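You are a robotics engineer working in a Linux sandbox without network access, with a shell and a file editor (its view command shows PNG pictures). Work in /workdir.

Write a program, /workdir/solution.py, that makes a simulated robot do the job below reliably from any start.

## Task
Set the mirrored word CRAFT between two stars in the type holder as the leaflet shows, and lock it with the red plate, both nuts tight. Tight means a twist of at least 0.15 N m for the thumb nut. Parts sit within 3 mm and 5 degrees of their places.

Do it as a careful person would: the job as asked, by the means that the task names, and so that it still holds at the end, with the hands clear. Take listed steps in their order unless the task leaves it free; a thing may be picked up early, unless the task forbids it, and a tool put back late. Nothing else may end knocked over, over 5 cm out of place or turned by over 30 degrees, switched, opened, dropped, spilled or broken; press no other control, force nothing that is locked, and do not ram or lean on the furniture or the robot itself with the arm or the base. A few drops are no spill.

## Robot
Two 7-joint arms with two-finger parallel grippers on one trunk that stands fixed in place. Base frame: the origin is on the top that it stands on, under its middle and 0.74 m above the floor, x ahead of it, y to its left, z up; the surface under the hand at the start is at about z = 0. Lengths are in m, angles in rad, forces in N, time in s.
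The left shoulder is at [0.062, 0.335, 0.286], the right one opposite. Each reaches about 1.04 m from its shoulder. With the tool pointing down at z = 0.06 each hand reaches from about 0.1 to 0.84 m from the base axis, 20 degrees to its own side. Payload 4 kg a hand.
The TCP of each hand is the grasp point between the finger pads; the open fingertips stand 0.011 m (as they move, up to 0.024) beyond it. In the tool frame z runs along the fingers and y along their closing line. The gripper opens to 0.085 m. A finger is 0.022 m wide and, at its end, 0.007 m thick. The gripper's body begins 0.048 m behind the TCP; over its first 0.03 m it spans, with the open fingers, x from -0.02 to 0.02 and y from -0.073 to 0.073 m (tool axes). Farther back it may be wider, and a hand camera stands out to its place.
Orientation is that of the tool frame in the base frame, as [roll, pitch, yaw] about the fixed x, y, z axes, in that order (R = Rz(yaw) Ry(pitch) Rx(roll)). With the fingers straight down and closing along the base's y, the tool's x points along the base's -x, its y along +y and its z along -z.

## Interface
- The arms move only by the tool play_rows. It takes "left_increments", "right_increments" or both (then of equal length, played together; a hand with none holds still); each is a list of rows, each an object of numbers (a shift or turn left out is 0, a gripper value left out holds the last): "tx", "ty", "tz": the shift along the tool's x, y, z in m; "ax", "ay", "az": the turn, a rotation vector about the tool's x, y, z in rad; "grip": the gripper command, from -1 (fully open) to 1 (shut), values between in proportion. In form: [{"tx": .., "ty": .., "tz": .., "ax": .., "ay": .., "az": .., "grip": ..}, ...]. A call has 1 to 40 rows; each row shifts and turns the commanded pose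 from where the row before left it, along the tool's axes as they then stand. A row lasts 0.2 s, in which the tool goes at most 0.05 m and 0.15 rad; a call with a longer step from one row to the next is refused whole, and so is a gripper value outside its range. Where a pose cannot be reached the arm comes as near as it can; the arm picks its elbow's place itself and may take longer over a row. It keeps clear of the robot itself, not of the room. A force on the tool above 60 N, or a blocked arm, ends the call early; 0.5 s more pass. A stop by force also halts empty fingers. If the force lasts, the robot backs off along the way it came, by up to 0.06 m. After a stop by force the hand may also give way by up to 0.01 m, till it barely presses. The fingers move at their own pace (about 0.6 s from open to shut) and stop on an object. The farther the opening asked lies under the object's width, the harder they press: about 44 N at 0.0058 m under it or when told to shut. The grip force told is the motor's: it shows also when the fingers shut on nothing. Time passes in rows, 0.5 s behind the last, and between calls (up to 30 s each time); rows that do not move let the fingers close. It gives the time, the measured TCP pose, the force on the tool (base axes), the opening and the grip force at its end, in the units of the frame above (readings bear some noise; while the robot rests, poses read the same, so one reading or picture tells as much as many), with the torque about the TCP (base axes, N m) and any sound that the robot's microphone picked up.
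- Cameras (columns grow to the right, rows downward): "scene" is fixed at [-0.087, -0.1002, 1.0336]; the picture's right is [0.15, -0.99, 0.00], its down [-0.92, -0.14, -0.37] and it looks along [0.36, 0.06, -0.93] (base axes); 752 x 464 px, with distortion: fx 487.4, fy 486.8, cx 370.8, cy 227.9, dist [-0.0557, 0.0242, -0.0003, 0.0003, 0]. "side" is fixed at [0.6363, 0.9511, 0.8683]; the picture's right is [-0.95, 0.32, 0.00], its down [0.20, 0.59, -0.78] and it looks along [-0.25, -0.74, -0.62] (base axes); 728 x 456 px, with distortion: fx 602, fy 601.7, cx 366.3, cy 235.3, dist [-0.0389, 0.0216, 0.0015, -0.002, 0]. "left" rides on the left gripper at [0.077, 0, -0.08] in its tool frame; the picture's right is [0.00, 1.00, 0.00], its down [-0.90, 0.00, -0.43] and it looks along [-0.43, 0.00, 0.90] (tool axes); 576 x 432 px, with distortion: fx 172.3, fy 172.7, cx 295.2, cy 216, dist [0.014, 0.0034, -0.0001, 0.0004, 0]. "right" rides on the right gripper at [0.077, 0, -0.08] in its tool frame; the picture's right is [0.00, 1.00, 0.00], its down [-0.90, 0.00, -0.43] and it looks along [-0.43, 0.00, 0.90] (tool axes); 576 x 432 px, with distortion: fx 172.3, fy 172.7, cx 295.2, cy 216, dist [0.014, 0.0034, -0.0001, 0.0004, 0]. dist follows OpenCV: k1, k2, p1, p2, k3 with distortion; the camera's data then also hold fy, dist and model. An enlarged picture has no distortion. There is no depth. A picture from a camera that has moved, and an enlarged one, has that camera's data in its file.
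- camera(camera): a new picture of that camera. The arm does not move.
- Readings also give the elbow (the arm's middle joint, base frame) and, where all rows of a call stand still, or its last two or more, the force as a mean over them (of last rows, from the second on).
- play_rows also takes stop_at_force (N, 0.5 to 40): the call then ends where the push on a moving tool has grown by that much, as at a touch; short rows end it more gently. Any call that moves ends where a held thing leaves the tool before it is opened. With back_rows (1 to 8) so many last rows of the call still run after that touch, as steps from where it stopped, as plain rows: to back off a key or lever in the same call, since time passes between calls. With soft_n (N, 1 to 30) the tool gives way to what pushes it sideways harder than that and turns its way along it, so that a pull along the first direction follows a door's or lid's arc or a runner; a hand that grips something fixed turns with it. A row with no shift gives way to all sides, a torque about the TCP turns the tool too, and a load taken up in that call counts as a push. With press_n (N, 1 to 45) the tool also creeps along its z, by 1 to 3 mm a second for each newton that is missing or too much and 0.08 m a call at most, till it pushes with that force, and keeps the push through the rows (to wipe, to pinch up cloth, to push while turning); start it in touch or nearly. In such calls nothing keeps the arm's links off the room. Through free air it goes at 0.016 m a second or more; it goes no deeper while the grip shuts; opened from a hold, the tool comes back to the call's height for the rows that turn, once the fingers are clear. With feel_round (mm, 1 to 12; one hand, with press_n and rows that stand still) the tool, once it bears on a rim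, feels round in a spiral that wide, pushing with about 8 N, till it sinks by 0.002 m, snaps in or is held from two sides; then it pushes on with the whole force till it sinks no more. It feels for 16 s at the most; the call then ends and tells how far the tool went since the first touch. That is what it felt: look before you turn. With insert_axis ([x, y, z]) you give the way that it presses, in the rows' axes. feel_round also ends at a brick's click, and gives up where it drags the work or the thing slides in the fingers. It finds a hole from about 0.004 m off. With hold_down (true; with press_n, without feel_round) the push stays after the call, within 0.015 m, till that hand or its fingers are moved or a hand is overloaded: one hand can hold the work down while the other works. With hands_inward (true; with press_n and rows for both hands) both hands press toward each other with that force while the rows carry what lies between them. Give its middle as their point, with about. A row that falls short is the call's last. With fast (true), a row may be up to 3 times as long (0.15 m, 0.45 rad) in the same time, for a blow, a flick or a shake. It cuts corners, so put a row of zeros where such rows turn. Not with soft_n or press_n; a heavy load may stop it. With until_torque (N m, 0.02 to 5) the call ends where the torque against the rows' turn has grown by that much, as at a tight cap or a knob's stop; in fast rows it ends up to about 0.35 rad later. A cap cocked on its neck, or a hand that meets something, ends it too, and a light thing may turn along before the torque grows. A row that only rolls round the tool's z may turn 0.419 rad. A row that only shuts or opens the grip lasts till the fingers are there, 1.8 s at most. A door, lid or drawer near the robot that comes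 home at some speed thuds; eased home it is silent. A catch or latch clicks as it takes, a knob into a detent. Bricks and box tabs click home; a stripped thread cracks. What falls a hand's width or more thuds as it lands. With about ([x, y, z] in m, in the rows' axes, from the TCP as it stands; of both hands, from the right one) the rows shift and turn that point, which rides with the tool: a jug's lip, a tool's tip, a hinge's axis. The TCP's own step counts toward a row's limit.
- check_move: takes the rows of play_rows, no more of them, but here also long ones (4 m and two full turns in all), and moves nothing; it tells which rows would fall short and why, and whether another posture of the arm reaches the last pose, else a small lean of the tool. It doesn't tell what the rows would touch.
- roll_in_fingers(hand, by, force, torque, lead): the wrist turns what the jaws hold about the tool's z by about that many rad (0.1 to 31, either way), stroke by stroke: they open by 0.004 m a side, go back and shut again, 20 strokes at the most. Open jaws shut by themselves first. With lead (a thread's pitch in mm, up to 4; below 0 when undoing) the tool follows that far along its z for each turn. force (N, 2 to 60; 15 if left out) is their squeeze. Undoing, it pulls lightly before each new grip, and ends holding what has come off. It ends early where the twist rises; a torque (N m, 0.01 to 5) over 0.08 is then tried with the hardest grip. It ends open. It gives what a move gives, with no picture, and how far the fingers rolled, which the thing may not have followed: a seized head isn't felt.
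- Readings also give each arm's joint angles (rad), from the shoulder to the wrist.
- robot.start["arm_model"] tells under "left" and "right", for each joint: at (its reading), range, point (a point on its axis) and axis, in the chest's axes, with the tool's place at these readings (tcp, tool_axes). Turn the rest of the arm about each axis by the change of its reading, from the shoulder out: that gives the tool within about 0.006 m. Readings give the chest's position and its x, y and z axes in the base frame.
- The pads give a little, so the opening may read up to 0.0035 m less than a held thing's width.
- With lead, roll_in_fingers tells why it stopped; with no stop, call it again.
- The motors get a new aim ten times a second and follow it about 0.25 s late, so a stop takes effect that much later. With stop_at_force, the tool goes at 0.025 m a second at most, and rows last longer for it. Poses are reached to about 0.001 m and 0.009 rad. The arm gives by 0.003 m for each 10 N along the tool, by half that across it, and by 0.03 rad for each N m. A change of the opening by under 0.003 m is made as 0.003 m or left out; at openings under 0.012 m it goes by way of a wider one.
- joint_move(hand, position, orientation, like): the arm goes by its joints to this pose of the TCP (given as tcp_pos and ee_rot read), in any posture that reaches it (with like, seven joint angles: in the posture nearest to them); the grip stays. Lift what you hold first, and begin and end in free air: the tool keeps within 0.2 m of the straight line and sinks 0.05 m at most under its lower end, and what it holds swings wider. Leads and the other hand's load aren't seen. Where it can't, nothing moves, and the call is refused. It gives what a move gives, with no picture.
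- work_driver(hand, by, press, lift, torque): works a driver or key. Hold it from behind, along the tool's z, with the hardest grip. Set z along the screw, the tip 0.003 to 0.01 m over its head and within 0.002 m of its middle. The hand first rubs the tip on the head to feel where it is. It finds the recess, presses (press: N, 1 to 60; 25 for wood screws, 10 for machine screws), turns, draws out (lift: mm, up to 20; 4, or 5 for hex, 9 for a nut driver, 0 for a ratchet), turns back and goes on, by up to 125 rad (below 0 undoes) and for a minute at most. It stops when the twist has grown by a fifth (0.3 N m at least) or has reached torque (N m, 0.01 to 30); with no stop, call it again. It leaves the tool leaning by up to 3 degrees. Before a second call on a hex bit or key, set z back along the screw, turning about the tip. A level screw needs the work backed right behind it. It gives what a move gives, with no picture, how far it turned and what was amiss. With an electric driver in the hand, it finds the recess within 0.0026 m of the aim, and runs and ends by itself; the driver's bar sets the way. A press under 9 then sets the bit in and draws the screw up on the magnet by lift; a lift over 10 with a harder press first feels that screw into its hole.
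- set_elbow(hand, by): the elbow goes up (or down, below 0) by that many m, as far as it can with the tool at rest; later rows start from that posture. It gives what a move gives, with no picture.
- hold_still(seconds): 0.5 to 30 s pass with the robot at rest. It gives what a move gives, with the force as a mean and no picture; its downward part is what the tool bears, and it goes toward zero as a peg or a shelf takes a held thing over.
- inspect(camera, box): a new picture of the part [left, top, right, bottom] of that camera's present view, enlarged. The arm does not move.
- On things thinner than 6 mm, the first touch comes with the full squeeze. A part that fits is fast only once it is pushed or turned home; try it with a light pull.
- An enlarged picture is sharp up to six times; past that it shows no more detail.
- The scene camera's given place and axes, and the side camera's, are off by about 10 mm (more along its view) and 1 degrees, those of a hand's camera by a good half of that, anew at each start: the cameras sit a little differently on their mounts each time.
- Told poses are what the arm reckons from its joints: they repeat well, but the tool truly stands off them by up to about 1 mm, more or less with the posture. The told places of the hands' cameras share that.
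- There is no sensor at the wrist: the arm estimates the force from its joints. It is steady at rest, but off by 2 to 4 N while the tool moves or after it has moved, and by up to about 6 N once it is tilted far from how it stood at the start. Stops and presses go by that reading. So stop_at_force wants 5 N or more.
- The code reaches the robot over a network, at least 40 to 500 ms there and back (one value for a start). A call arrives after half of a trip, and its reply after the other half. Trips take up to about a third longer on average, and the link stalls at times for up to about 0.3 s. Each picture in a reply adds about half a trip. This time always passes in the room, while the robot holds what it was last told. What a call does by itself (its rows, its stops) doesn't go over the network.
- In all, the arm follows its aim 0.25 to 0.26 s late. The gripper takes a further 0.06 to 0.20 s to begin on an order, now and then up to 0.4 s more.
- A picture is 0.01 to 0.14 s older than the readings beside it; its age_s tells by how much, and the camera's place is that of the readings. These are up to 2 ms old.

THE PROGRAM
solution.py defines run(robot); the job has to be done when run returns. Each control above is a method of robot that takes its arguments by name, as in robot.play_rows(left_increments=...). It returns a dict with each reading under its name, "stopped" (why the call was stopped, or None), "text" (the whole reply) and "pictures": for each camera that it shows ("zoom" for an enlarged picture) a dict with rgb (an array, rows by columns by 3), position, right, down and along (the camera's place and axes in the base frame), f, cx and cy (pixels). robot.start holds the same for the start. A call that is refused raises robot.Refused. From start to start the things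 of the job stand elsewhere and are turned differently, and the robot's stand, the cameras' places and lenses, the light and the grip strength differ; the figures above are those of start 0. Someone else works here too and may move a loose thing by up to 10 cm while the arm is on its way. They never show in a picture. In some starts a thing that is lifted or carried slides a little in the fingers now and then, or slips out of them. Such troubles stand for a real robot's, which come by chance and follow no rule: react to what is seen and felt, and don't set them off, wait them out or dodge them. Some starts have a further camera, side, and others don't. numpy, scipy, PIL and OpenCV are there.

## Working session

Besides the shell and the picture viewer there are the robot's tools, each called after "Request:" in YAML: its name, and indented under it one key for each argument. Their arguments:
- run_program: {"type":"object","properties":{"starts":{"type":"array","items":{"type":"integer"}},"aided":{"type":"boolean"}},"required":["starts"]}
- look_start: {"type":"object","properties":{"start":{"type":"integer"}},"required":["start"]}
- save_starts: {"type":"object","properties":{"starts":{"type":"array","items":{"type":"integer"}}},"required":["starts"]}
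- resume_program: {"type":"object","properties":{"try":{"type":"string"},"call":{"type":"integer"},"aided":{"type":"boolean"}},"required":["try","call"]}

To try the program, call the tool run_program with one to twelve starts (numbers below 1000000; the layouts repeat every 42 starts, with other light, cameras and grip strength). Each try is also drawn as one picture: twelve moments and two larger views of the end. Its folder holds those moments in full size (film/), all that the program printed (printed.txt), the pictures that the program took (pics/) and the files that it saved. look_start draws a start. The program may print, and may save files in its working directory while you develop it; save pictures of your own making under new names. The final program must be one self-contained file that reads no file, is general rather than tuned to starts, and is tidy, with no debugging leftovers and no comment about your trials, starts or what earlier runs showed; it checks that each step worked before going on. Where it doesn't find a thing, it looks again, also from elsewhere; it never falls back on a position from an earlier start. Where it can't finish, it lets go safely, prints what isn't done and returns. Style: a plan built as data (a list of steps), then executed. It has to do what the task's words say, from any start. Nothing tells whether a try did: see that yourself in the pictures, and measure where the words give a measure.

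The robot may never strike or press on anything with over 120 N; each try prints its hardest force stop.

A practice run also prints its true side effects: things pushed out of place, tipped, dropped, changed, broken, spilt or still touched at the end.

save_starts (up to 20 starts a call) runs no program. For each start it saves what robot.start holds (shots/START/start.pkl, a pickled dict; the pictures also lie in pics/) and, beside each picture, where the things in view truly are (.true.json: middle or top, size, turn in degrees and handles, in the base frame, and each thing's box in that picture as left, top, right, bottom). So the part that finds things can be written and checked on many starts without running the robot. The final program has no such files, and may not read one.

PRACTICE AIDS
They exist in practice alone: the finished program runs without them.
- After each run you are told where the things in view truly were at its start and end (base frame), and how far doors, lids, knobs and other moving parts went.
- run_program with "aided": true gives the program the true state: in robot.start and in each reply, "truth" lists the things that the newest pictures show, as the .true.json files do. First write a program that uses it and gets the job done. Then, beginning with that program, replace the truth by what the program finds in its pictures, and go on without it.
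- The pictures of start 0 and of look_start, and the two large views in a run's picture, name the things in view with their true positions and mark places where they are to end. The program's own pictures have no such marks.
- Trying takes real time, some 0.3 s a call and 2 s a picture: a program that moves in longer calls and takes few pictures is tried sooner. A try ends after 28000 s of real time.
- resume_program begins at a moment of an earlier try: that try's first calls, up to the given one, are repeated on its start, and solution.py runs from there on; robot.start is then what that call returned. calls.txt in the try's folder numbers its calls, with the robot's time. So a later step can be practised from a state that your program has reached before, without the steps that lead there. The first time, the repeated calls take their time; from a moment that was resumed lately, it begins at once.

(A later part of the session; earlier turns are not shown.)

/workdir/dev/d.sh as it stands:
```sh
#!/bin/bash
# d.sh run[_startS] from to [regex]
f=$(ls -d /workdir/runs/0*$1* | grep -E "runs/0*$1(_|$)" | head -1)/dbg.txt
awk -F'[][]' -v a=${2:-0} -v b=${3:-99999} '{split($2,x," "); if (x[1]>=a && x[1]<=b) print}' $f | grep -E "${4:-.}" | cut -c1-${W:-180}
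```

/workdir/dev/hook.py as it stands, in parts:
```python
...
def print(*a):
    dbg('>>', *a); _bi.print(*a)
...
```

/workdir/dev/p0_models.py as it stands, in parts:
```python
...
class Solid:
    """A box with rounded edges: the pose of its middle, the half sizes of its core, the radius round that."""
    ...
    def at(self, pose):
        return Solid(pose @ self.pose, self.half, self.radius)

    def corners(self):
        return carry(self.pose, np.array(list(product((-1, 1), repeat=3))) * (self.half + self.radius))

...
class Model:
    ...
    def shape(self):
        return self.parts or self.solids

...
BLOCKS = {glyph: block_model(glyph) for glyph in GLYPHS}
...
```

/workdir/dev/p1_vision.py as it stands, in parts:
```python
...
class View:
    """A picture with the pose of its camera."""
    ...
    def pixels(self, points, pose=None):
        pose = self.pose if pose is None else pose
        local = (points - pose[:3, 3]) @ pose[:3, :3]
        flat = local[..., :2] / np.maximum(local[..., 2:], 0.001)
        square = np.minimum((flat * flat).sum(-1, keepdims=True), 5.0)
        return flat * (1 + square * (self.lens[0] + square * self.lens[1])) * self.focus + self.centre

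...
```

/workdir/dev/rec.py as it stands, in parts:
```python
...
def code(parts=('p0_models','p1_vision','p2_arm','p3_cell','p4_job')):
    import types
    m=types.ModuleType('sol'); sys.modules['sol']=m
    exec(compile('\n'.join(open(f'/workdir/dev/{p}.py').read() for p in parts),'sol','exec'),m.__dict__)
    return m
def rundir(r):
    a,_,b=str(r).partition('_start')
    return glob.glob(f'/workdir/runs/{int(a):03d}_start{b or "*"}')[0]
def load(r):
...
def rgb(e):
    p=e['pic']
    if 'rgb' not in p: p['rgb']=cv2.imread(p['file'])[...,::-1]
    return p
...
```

Request:
resume_program:
  try: "030_start0"
  call: 75
  aided: true

```text
start 0: the program ran to its end; ended at 875 s after 500 calls; force stops 0; side effects: none; picture: runs/031_start0/film.png
truly, at the start (base frame, m): type holder middle [0.239, -0.086, 0.019], turned -173.0 degrees; star type block middle [0.339, 0.111, 0.014], turned 58.0 degrees; letter t type block middle [0.279, 0.048, 0.014], turned -157.0 degrees; letter f type block middle [0.327, 0.289, 0.014], turned 39.0 degrees; letter a type block middle [0.336, 0.032, 0.014], turned 11.0 degrees; letter r type block middle [0.364, 0.36, 0.014], turned 128.0 degrees; letter c type block middle [0.17, 0.001, 0.014], turned -129.0 degrees; star type block middle [0.206, 0.171, 0.014], turned -134.0 degrees; keeper plate middle [0.342, -0.312, 0.015], turned -107.0 degrees; thumb nut middle [0.15, -0.177, 0.006], turned -32.0 degrees; thumb nut middle [0.195, -0.255, 0.006], turned -55.0 degrees; leaflet middle [0.592, 0.034, 0.133], turned -88.0 degrees; plate rest middle [0.342, -0.312, 0.006], turned -107.0 degrees; letter l type block middle [0.34, 0.22, 0.014], turned -87.0 degrees; eraser middle [0.67, -0.55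, 0.006], turned -104.0 degrees; letter k type block middle [0.27, 0.16, 0.014], turned -93.0 degrees
truly, at the end (base frame, m): type holder middle [0.239, -0.087, 0.019], turned -173.0 degrees; star type block middle [0.372, 0.071, 0.014], turned 130.0 degrees; letter t type block middle [0.332, -0.067, 0.026], turned 99.0 degrees; letter f type block middle [0.327, 0.289, 0.014], turned 39.0 degrees; letter a type block middle [0.331, 0.034, 0.014], turned 16.0 degrees; letter r type block middle [0.364, 0.36, 0.014], turned 128.0 degrees; letter c type block middle [0.17, 0.001, 0.014], turned -129.0 degrees; star type block middle [0.356, -0.071, 0.026], turned -173.0 degrees; keeper plate middle [0.342, -0.312, 0.015], turned -107.0 degrees; thumb nut middle [0.144, -0.18, 0.006], turned -39.0 degrees; thumb nut middle [0.195, -0.255, 0.006], turned -55.0 degrees; plate rest middle [0.342, -0.312, 0.006], turned -107.0 degrees; letter l type block middle [0.34, 0.22, 0.014], turned -87.0 degrees; eraser middle [0.67, -0.55, 0.006], turned -104.0 degrees
Done: find the parts
Done: stand up what has fallen
Setback in 'set block 1, *': practice drop of *
Done: find the parts
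Done: stand up what has fallen
Done: find the parts
Done: stand up what has fallen
Setback in 'set block 1, *': the * is no longer where it was
Done: find the parts
Done: stand up what has fallen
Done: set block 1, *
Setback in 'set block 2, T': practice drop of T
Done: find the parts
Setback in 'stand up what has fallen': the fingers cannot get at what has fallen
Done: find the parts
Setback in 'stand up what has fallen': the fingers cannot get at what has fallen
Done: find the parts
Setback in 'stand up what has fallen': the fingers cannot get at what has fallen
Done: find the parts
Setback in 'stand up what has fallen': the fingers cannot get at what has fallen
Done: find the parts
Setback in 'stand up what has fallen': the fingers cannot get at what has fallen
Done: find the parts
Setback in 'stand up what has fallen': the fingers cannot get at what has fallen
Done: find the parts
Setback in 'stand up what has fallen': the fingers cannot get at what has fallen
Done: find the parts
Setback in 'stand up what has fallen': the fingers cannot get at what has fallen
Done: find the parts
Setback in 'stand up what has fallen': the fingers cannot get at what has fallen
Done: find the parts
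Done: take the hands away
Not done: stand up what has fallen; set block 2, T; set block 3, F; set block 4, A; set block 5, R; set block 6, C; set block 7, *; lay the plate on; put a nut on the stud at the free end; put a nut on the stud at the handle
real time 704, sim 874, calls 500, pictures 138
```

```bash
cd /workdir/dev; W=210 ./d.sh 31 0 330 "SIL|truth|TAKE|DROP|>>|patches|STOP|SOUND|recognise"
cat > ss.py <<'E'
# ss.py run k [refit]: draw the k-th silhouette fit
import sys,zlib,time; sys.path.insert(0,'/workdir/dev')
from rec import *
m=code()
MOD={x.name:x for x in (*m.BLOCKS.values(),m.NUT,m.PLATE)}
def sils(r):
    st,L=load(r); out=[]
    for c,vs,name,place,ex,so,res,truth in pickle.load(open(rundir(r)+'/sil.pkl','rb')):
        def views(vs=vs):
            o=[]
            for idx,vp,z in vs:
                v=m.View(rgb(L[idx-1])); v.pose=vp; v.clear=np.frombuffer(zlib.decompress(z),np.uint8).reshape(v.clear.shape).copy(); o.append(v)
            return o
        out.append(dict(call=c,views=views,model=MOD[name],place=place,ex=[m.Solid(**d) for d in ex],so=[m.Solid(**d) for d in so],res=res,truth=truth))
    return out
def show(s,pose,n=4):
    ims=[]; V=s['views']()
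    for v in V[-n:]:
        im=np.ascontiguousarray(v.rgb[...,::-1]*(0.5+0.5*v.clear[...,None])).astype(np.uint8)
        for p in s['model'].shape():
            c=v.pixels(p.at(pose).corners()).clip(-999,1999)
            for i in range(8):
                for b in (1,2,4):
                    if not i&b: cv2.line(im,tuple(int(x*16) for x in c[i]),tuple(int(x*16) for x in c[i|b]),(0,255,0),1,cv2.LINE_AA,4)
        ims.append(cv2.resize(im,(400,300),interpolation=cv2.INTER_AREA))
    while len(ims)<n: ims.append(0*ims[0])
    return np.hstack(ims)
if __name__=='__main__':
    S=sils(sys.argv[1]); cv2.imwrite('/workdir/v/a.png',np.vstack([show(S[int(k)],S[int(k)]['res'][0]) for k in sys.argv[2:]]))
E
python3 ss.py 31 0 1 2 3 4
```

```text
[  3   1 114.6] patches * (353.5 -43.9 0.0|-0.0) 
[ 24   8 136.8] SIL * 7 views merit 0.87 centre [348.27 -48.37  28.33] tilt 92 up [ 1.    0.   -0.03] (1.0s)
[ 24   8 136.8]    truth star type block [349. -49.  28.] tilt 90 yaw -48.0
[ 27   9 141.7] >> Done: find the parts
[ 32   9 156.1] TAKE * left w 22 q [ 0.55 -1.24  0.05 -0.99 -0.56 -0.  ] cost 2.4 strain 0.5 residual 4
[ 44   9 181.8] >> Done: stand up what has fallen
[ 48  10 187.9] recognise * (337.8 111.2 0.0|58.4) 
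[ 56  10 202.9] DROP * at [104.97 31.62 72.10|-123.2 -345.5 37.5]
[ 56  10 202.9] >> Setback in 'set block 1, *': practice drop of *
[ 59  11 206.5] patches * (163.8 -170.3 0.0|-0.0) 
[ 77  17 223.5] SIL * 6 views merit 0.88 centre [ 164.67 -167.4    13.71] tilt 177 up [ 0.05  0.03 -1.  ] (0.9s)
[ 77  17 223.5]    truth thumb nut [ 150. -177.    6.] tilt 0 yaw -32.0
[ 80  18 227.1] >> Done: find the parts
[ 83  18 234.2] TAKE * left w 16 q [ 0.47 -1.01  0.04  1.53 -0.56 -0.05] cost 7.8 strain 0.0 residual 94
[ 94  18 257.5] >> Done: stand up what has fallen
[ 99  19 265.7] patches * (420.8 138.6 0.0|-0.0) 
[120  26 290.9] SIL * 7 views merit 0.75 centre [419.5  137.63  14.69] tilt 5 up [0.04 0.07 1.  ] (0.8s)
[120  26 290.9]    truth star type block [421. 138.  13.] tilt 102 yaw -179.0
[121  27 290.9] recognise small thing (418.9 136.6 0.0|-175.9) 
[124  28 297.6] >> Done: find the parts
[127  28 302.1] TAKE * left w 16 q [ 0.42 -0.47  0.03  2.11  0.    0.04] cost 0.4 strain 0.0 residual 0
[138  28 326.2] >> Done: stand up what has fallen
[142  29 330.9] recognise small thing (420.5 119.9 0.0|-45.0) 
[142  29 330.9] >> Setback in 'set block 1, *': the * is no longer where it was
[145  30 334.1] patches * (419.7 118.2 0.0|-0.0) 
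[166  37 355.2] SIL * 7 views merit 0.81 centre [419.44 119.16  13.47] tilt 103 up [ 0.    0.97 -0.23] (0.8s)
[166  37 355.2]    truth star type block [420. 120.  13.] tilt 102 yaw -45.0
[169  38 361.0] >> Done: find the parts
[172  38 370.7] TAKE * left w 16 q [ 0.41 -0.94  0.03 -1.4  -0.56  0.  ] cost 2.0 strain 0.0 residual 15
[181  38 390.1] STOP stopped in row 5 (left hand): the force on the tool changed by as much as was asked; the commanded pose now lies on the row's line, as far along as the tool got
[183  38 393.3] >> Done: stand up what has fallen
[189  39 403.7] recognise * (571.3 -269.8 0.0|0.4) 
[193  40 407.0] recognise * (571.3 -269.7 0.0|0.0) 
[216  47 434.6] >> Done: set block 1, *
[220  48 442.2] recognise T (278.5 47.8 0.0|-156.9) 
[228  48 454.8] DROP T at [-7.52 21.13 74.23|-103.7 35.5 132.8]
[228  48 454.8] >> Setback in 'set block 2, T': practice drop of T
[231  49 457.7] patches T (333.4 -67.1 0.0|-0.0) 
[252  56 484.3] SIL T 7 views merit 0.88 centre [332.46 -67.67  25.88] tilt 117 up [-0.89  0.02 -0.45] (1.0s)
[252  56 484.3]    truth letter t type block [332. -67.  26.] tilt 117 yaw 99.0
[255  57 490.3] >> Done: find the parts
[255  57 490.3] >> Setback in 'stand up what has fallen': the fingers cannot get at what has fallen
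[258  58 499.8] patches T (331.7 -65.6 0.0|-0.0) 
[279  65 526.2] SIL T 7 views merit 0.87 centre [332.08 -67.54  25.85] tilt 116 up [ 0.9  -0.01 -0.43] (1.0s)
[279  65 526.2]    truth letter t type block [332. -67.  26.] tilt 117 yaw 99.0
[282  66 532.2] >> Done: find the parts
[282  66 532.2] >> Setback in 'stand up what has fallen': the fingers cannot get at what has fallen
[285  67 541.6] patches T (331.5 -65.7 0.0|-0.0) 
[306  74 568.2] SIL T 7 views merit 0.88 centre [332.48 -67.19  25.86] tilt 119 up [-0.87  0.02 -0.49] (0.9s)
[306  74 568.2]    truth letter t type block [332. -67.  26.] tilt 117 yaw 99.0
[309  75 574.1] >> Done: find the parts
[309  75 574.1] >> Setback in 'stand up what has fallen': the fingers cannot get at what has fallen
[312  76 583.7] patches T (331.6 -65.8 0.0|-0.0) 
```

View /workdir/v/a.png

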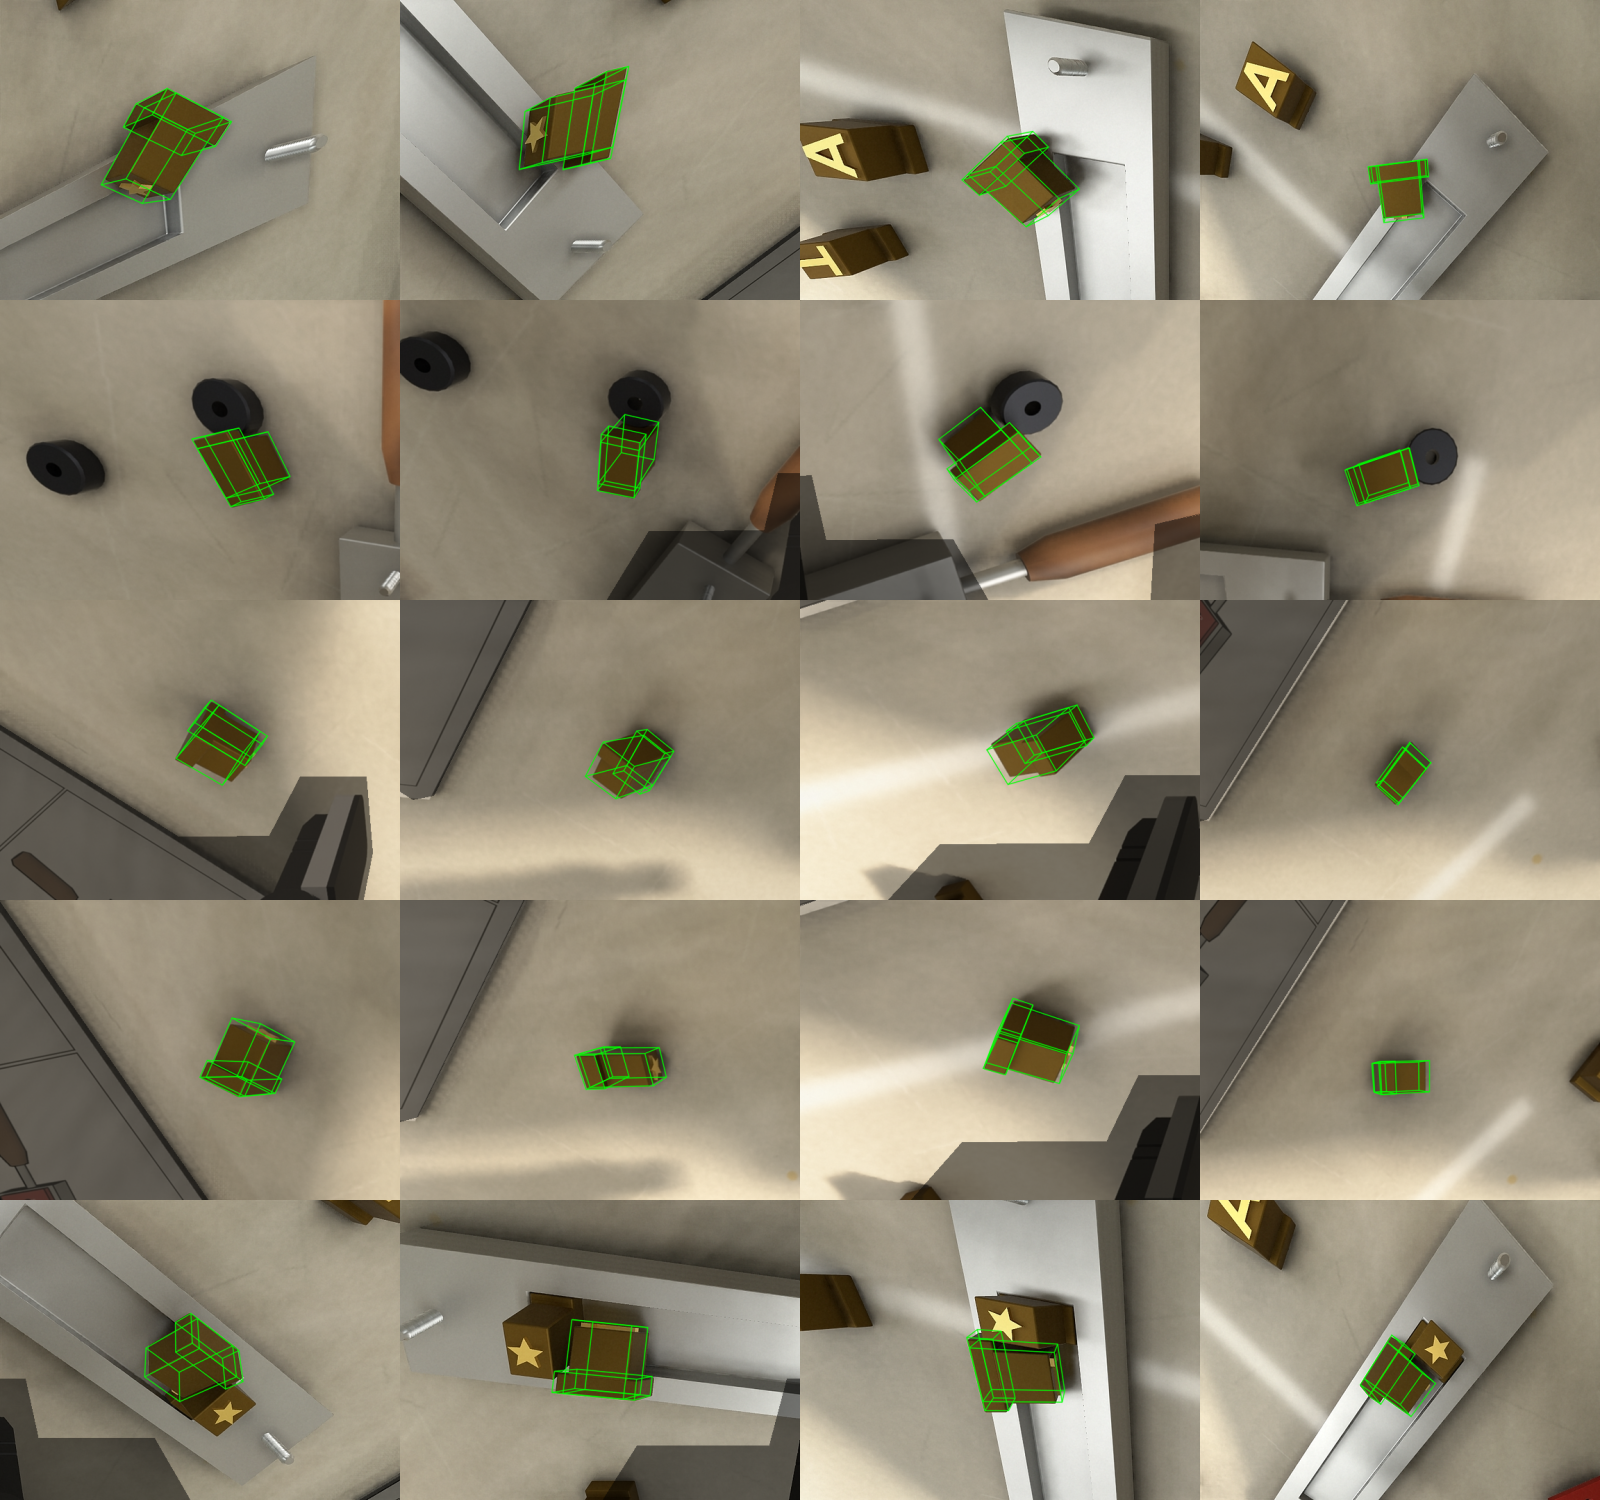

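```bash
cd /workdir/dev; cat > tr.py <<'E'
# tr.py run: changes of the true places in an aided run
import sys; sys.path.insert(0,'/workdir/dev')
from rec import *
st,log=pickle.load(open(rundir(sys.argv[1])+'/log.pkl','rb'))
last={}; c=0
for n,k,rep in log:
    if not isinstance(rep,dict): continue
    c+=1
    T=rep.get('truth'); T=T if isinstance(T,list) or T is None else T.get('things')
    for t in T or []:
        if t['name'] in('star type block','thumb nut'): continue
        s=(np.array(t['centre'])*1000,t['yaw'],t['tilt']); o=last.get(t['name'])
        if o and (np.abs(s[0]-o[0]).max()>1.5 or abs((s[1]-o[1]+180)%360-180)>3): print(o[3],'->',c,t['name'],o[0],o[1],o[2],'->',*s)
        last[t['name']]=(*s,c)
E
python3 tr.py 31 | head -20; W=200 ./d.sh 31 27 44 | grep -v supports
```

```text
179 -> 180 letter a type block [336.  32.  14.] 11.0 0 -> [331.  34.  14.] 15.0 0
223 -> 224 letter t type block [279.  48.  14.] -157.0 0 -> [278.  47.  64.] -157.0 0
225 -> 226 letter t type block [278.  47.  64.] -157.0 0 -> [ 309. -100.   88.] -165.0 6
226 -> 227 letter t type block [ 309. -100.   88.] -165.0 6 -> [332. -67.  26.] 99.0 117
[ 27   9 141.7] find_leaflet 0.09 (414.1 80.5 0.0|-98.6) 
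[ 27   9 141.7] spots small thing 8 
[ 27   9 141.7] spots nut 2 
[ 27   9 141.7] scan KNOWN plate(342.2 -321.3 12.0|-106.5) holder(300.0 -77.0 0.0|-172.7) plate rest(342.2 -321.3 0.0|-106.5) C(170.5 0.1 0.0|-128.4) *(338.8 110.7 0.0|58.5) T(279.3 47.1 0.0|-156.8) R
[ 27   9 141.7] >> Done: find the parts
[ 27   9 141.7] STEP 2 at call 27
[ 29   9 147.6] travel right (283.8 -612.0 200.0|-51.6) err [-0.06 1.20 1.00|3.6 -4.0 -1.0] j [-0.38  0.28  0.66  1.96 -0.21  0.97  0.25] (3.6s)
[ 30   9 149.6] grip 34.0 -> 34.4 
[ 32   9 156.1] travel left (319.9 -85.4 101.3|-127.7) err [1.33 0.97 1.48|-5.1 -1.5 0.5] j [1.33 0.87 0.09 1.36 0.4  1.27 0.77] (4.1s)
[ 32   9 156.1] TAKE * left w 22 q [ 0.55 -1.24  0.05 -0.99 -0.56 -0.  ] cost 2.4 strain 0.5 residual 4
[ 33   9 157.4] straight False (329.8 -72.5 75.3|-127.7) err [0.73 0.38 1.62|-2.5 -1.5 4.7] F [-0.3, -1.2, 0.1] 
[ 34   9 158.3] straight False (329.8 -72.5 75.3|-127.7) err [0.36 0.54 0.79|-2.5 0.5 4.8] F [-0.4, -1.8, 0.1] 
[ 35   9 160.7] straight False (338.9 -60.6 51.3|-127.7) err [0.05 0.56 1.21|1.3 -3.5 -0.3] F [0.9, -1.8, -1.8] 
[ 36   9 161.8] grip 0.0 -> 22.0 
[ 37   9 162.9] straight False (338.8 -60.4 65.0|-127.7) err [-0.24 -0.24 -0.38|1.0 -0.3 0.4] F [0.8, -2.4, -2.8] 
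[ 38   9 164.7] straight False (319.7 -85.2 101.0|-127.7) err [0.63 0.08 -0.10|1.0 -0.3 0.4] F [-1.0, -2.2, -1.4] 
[ 40   9 171.9] travel left (489.2 -270.0 70.5|-0.0) err [-0.04 0.42 0.27|0.2 -0.4 -3.9] j [ 1.72  1.4   1.11  1.14 -0.18  0.66 -1.35] (6.1s)
[ 41   9 176.0] straight False (548.4 -270.0 38.5|-0.0) err [-0.24 -0.58 -0.46|0.2 -1.4 -3.9] F [-2.6, -1.7, -3.1] (3.4s)
[ 42   9 178.9] straight False (548.4 -270.0 28.5|-0.0) err [1.17 -0.08 -0.69|-1.4 -1.4 -2.8] F [-1.0, -3.4, -2.9] 
[ 43   9 180.1] grip 34.0 -> 34.0 
[ 44   9 181.8] straight False (489.3 -269.9 69.2|0.0) err [0.58 -0.22 -0.36|-0.7 -0.7 -1.4] F [-0.4, -2.2, -2.0] 
[ 44   9 181.8] >> Done: stand up what has fallen
[ 44   9 181.8] STEP 3 at call 44
[ 44   9 181.8] choose * (338.8 110.7 0.0|58.5) left final True q [ 0.35 -0.66  0.04 -1.47  0.   -0.  ] goal (-57.0 0.0 12.0|-0.0) 
```

```bash
cd /workdir/dev; ls -la; wc -l p*.py hook.py x*.py; cat build.sh; cat res.sh; cat d.sh; cat ed.py
```

```text
total 344
drwxr-xr-x 3 agent agent  4096 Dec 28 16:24 .
drwxr-xr-x 8 agent agent  4096 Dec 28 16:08 ..
drwxr-xr-x 3 agent agent  4096 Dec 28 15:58 bak
-rwxr-xr-x 1 agent agent   250 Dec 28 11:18 build.sh
-rw-r--r-- 1 agent agent  2816 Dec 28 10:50 cal1.py
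-rwxr-xr-x 1 agent agent   261 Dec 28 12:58 d.sh
-rw-r--r-- 1 agent agent  1005 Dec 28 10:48 e1.py
-rw-r--r-- 1 agent agent  2084 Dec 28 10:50 e2.py
-rw-r--r-- 1 agent agent  2451 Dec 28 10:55 e3.py
-rw-r--r-- 1 agent agent  1758 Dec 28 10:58 e4.py
-rw-r--r-- 1 agent agent 10869 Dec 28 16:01 e5.py
-rw-r--r-- 1 agent agent 28866 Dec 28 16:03 e6.py
-rw-r--r-- 1 agent agent   530 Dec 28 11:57 ed.py
-rw-r--r-- 1 agent agent  8019 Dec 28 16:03 hook.py
-rw-r--r-- 1 agent agent   674 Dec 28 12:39 lg.py
-rw-r--r-- 1 agent agent   176 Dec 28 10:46 m.py
-rw-r--r-- 1 agent agent  1576 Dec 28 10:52 meas.py
-rw-r--r-- 1 agent agent   617 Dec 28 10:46 mont.py
-rw-r--r-- 1 agent agent 14798 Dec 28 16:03 p0_models.py
-rw-r--r-- 1 agent agent 17673 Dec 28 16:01 p1_vision.py
-rw-r--r-- 1 agent agent 15184 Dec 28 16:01 p2_arm.py
-rw-r--r-- 1 agent agent 24836 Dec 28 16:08 p3_cell.py
-rw-r--r-- 1 agent agent 24607 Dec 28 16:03 p4_job.py
-rw-r--r-- 1 agent agent   498 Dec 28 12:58 pm.py
-rw-r--r-- 1 agent agent  2760 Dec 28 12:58 rec.py
-rwxr-xr-x 1 agent agent   521 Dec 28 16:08 res.sh
-rw-r--r-- 1 agent agent   602 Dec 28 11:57 sf.py
-rw-r--r-- 1 agent agent  1489 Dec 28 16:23 ss.py
-rw-r--r-- 1 agent agent   947 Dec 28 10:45 summ.py
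-rw-r--r-- 1 agent agent   924 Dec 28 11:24 t1.py
-rw-r--r-- 1 agent agent  1266 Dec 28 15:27 t10.py
-rw-r--r-- 1 agent agent  2047 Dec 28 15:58 t11.py
-rw-r--r-- 1 agent agent   591 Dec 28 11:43 t2.py
-rw-r--r-- 1 agent agent   913 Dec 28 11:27 t3.py
-rw-r--r-- 1 agent agent   759 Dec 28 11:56 t4.py
-rw-r--r-- 1 agent agent  2222 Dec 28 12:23 t5.py
-rw-r--r-- 1 agent agent   940 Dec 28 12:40 t6.py
-rw-r--r-- 1 agent agent  2090 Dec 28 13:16 t7.py
-rw-r--r-- 1 agent agent  2027 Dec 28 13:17 t8.py
-rw-r--r-- 1 agent agent  8867 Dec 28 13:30 t8.txt
-rw-r--r-- 1 agent agent   346 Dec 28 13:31 t9.py
-rw-r--r-- 1 agent agent  1713 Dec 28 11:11 t_avg.py
-rw-r--r-- 1 agent agent  1501 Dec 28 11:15 t_mask.py
-rw-r--r-- 1 agent agent  1362 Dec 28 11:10 t_wide.py
-rw-r--r-- 1 agent agent   615 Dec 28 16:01 tint.py
-rw-r--r-- 1 agent agent   683 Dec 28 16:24 tr.py
-rw-r--r-- 1 agent agent    16 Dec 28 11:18 x1.py
-rw-r--r-- 1 agent agent  1472 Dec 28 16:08 xd.py
-rw-r--r-- 1 agent agent  1460 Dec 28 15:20 xe.py
-rw-r--r-- 1 agent agent  2621 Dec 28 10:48 xlib.py
-rw-r--r-- 1 agent agent    56 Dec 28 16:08 xr.py
-rw-r--r-- 1 agent agent    59 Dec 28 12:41 xs.py
   300 p0_models.py
   316 p1_vision.py
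   282 p2_arm.py
   461 p3_cell.py
   565 p4_job.py
     8 pm.py
   126 hook.py
     1 x1.py
    24 xd.py
    22 xe.py
    49 xlib.py
     1 xr.py
     1 xs.py
  2156 total
#!/bin/bash
# build.sh [extra files]: solution.py = parts + extras
cd /workdir/dev; cat p0_models.py p1_vision.py p2_arm.py p3_cell.py p4_job.py "$@" > ../solution.py; python3 -m py_compile ../solution.py; rm -rf ../__pycache__; wc -l ../solution.py
#!/bin/bash
# res.sh run state [extra files]: build a program that goes on from that saved state of that run; prints the call number
d=$(ls -d /workdir/runs/0*$1* | grep -E "runs/0*$1(_|$)" | head -1); s=$2; shift; shift
echo "_ST['resume'] = '$d/state$s.pkl'" > /workdir/dev/xr.py
/workdir/dev/build.sh hook.py xr.py "$@"
c=$(grep "STEP $s " $d/dbg.txt | awk '{print $NF}'); own=$(grep "^\[" $d/dbg.txt | tail -1 | tr -d '[' | awk '{print $1}'); all=$(wc -l < $d/calls.txt)
echo "$(basename $d) call $((c + all - own))"
#!/bin/bash
# d.sh run[_startS] from to [regex]
f=$(ls -d /workdir/runs/0*$1* | grep -E "runs/0*$1(_|$)" | head -1)/dbg.txt
awk -F'[][]' -v a=${2:-0} -v b=${3:-99999} '{split($2,x," "); if (x[1]>=a && x[1]<=b) print}' $f | grep -E "${4:-.}" | cut -c1-${W:-180}
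def sub(f,a,b,n=1):
    f='/workdir/dev/'+{'0':'p0_models.py','1':'p1_vision.py','2':'p2_arm.py','3':'p3_cell.py','4':'p4_job.py','h':'hook.py'}[str(f)]
    s=open(f).read(); assert s.count(a)>=1,(f,a); open(f,'w').write(s.replace(a,b) if n==0 else s.replace(a,b,n))
def between(f,a,b,new):
    f='/workdir/dev/'+{'0':'p0_models.py','1':'p1_vision.py','2':'p2_arm.py','3':'p3_cell.py','4':'p4_job.py','h':'hook.py'}[str(f)]
    s=open(f).read(); i=s.index(a); j=s.index(b,i+1) if b else len(s); open(f,'w').write(s[:i]+new+s[j:])
```

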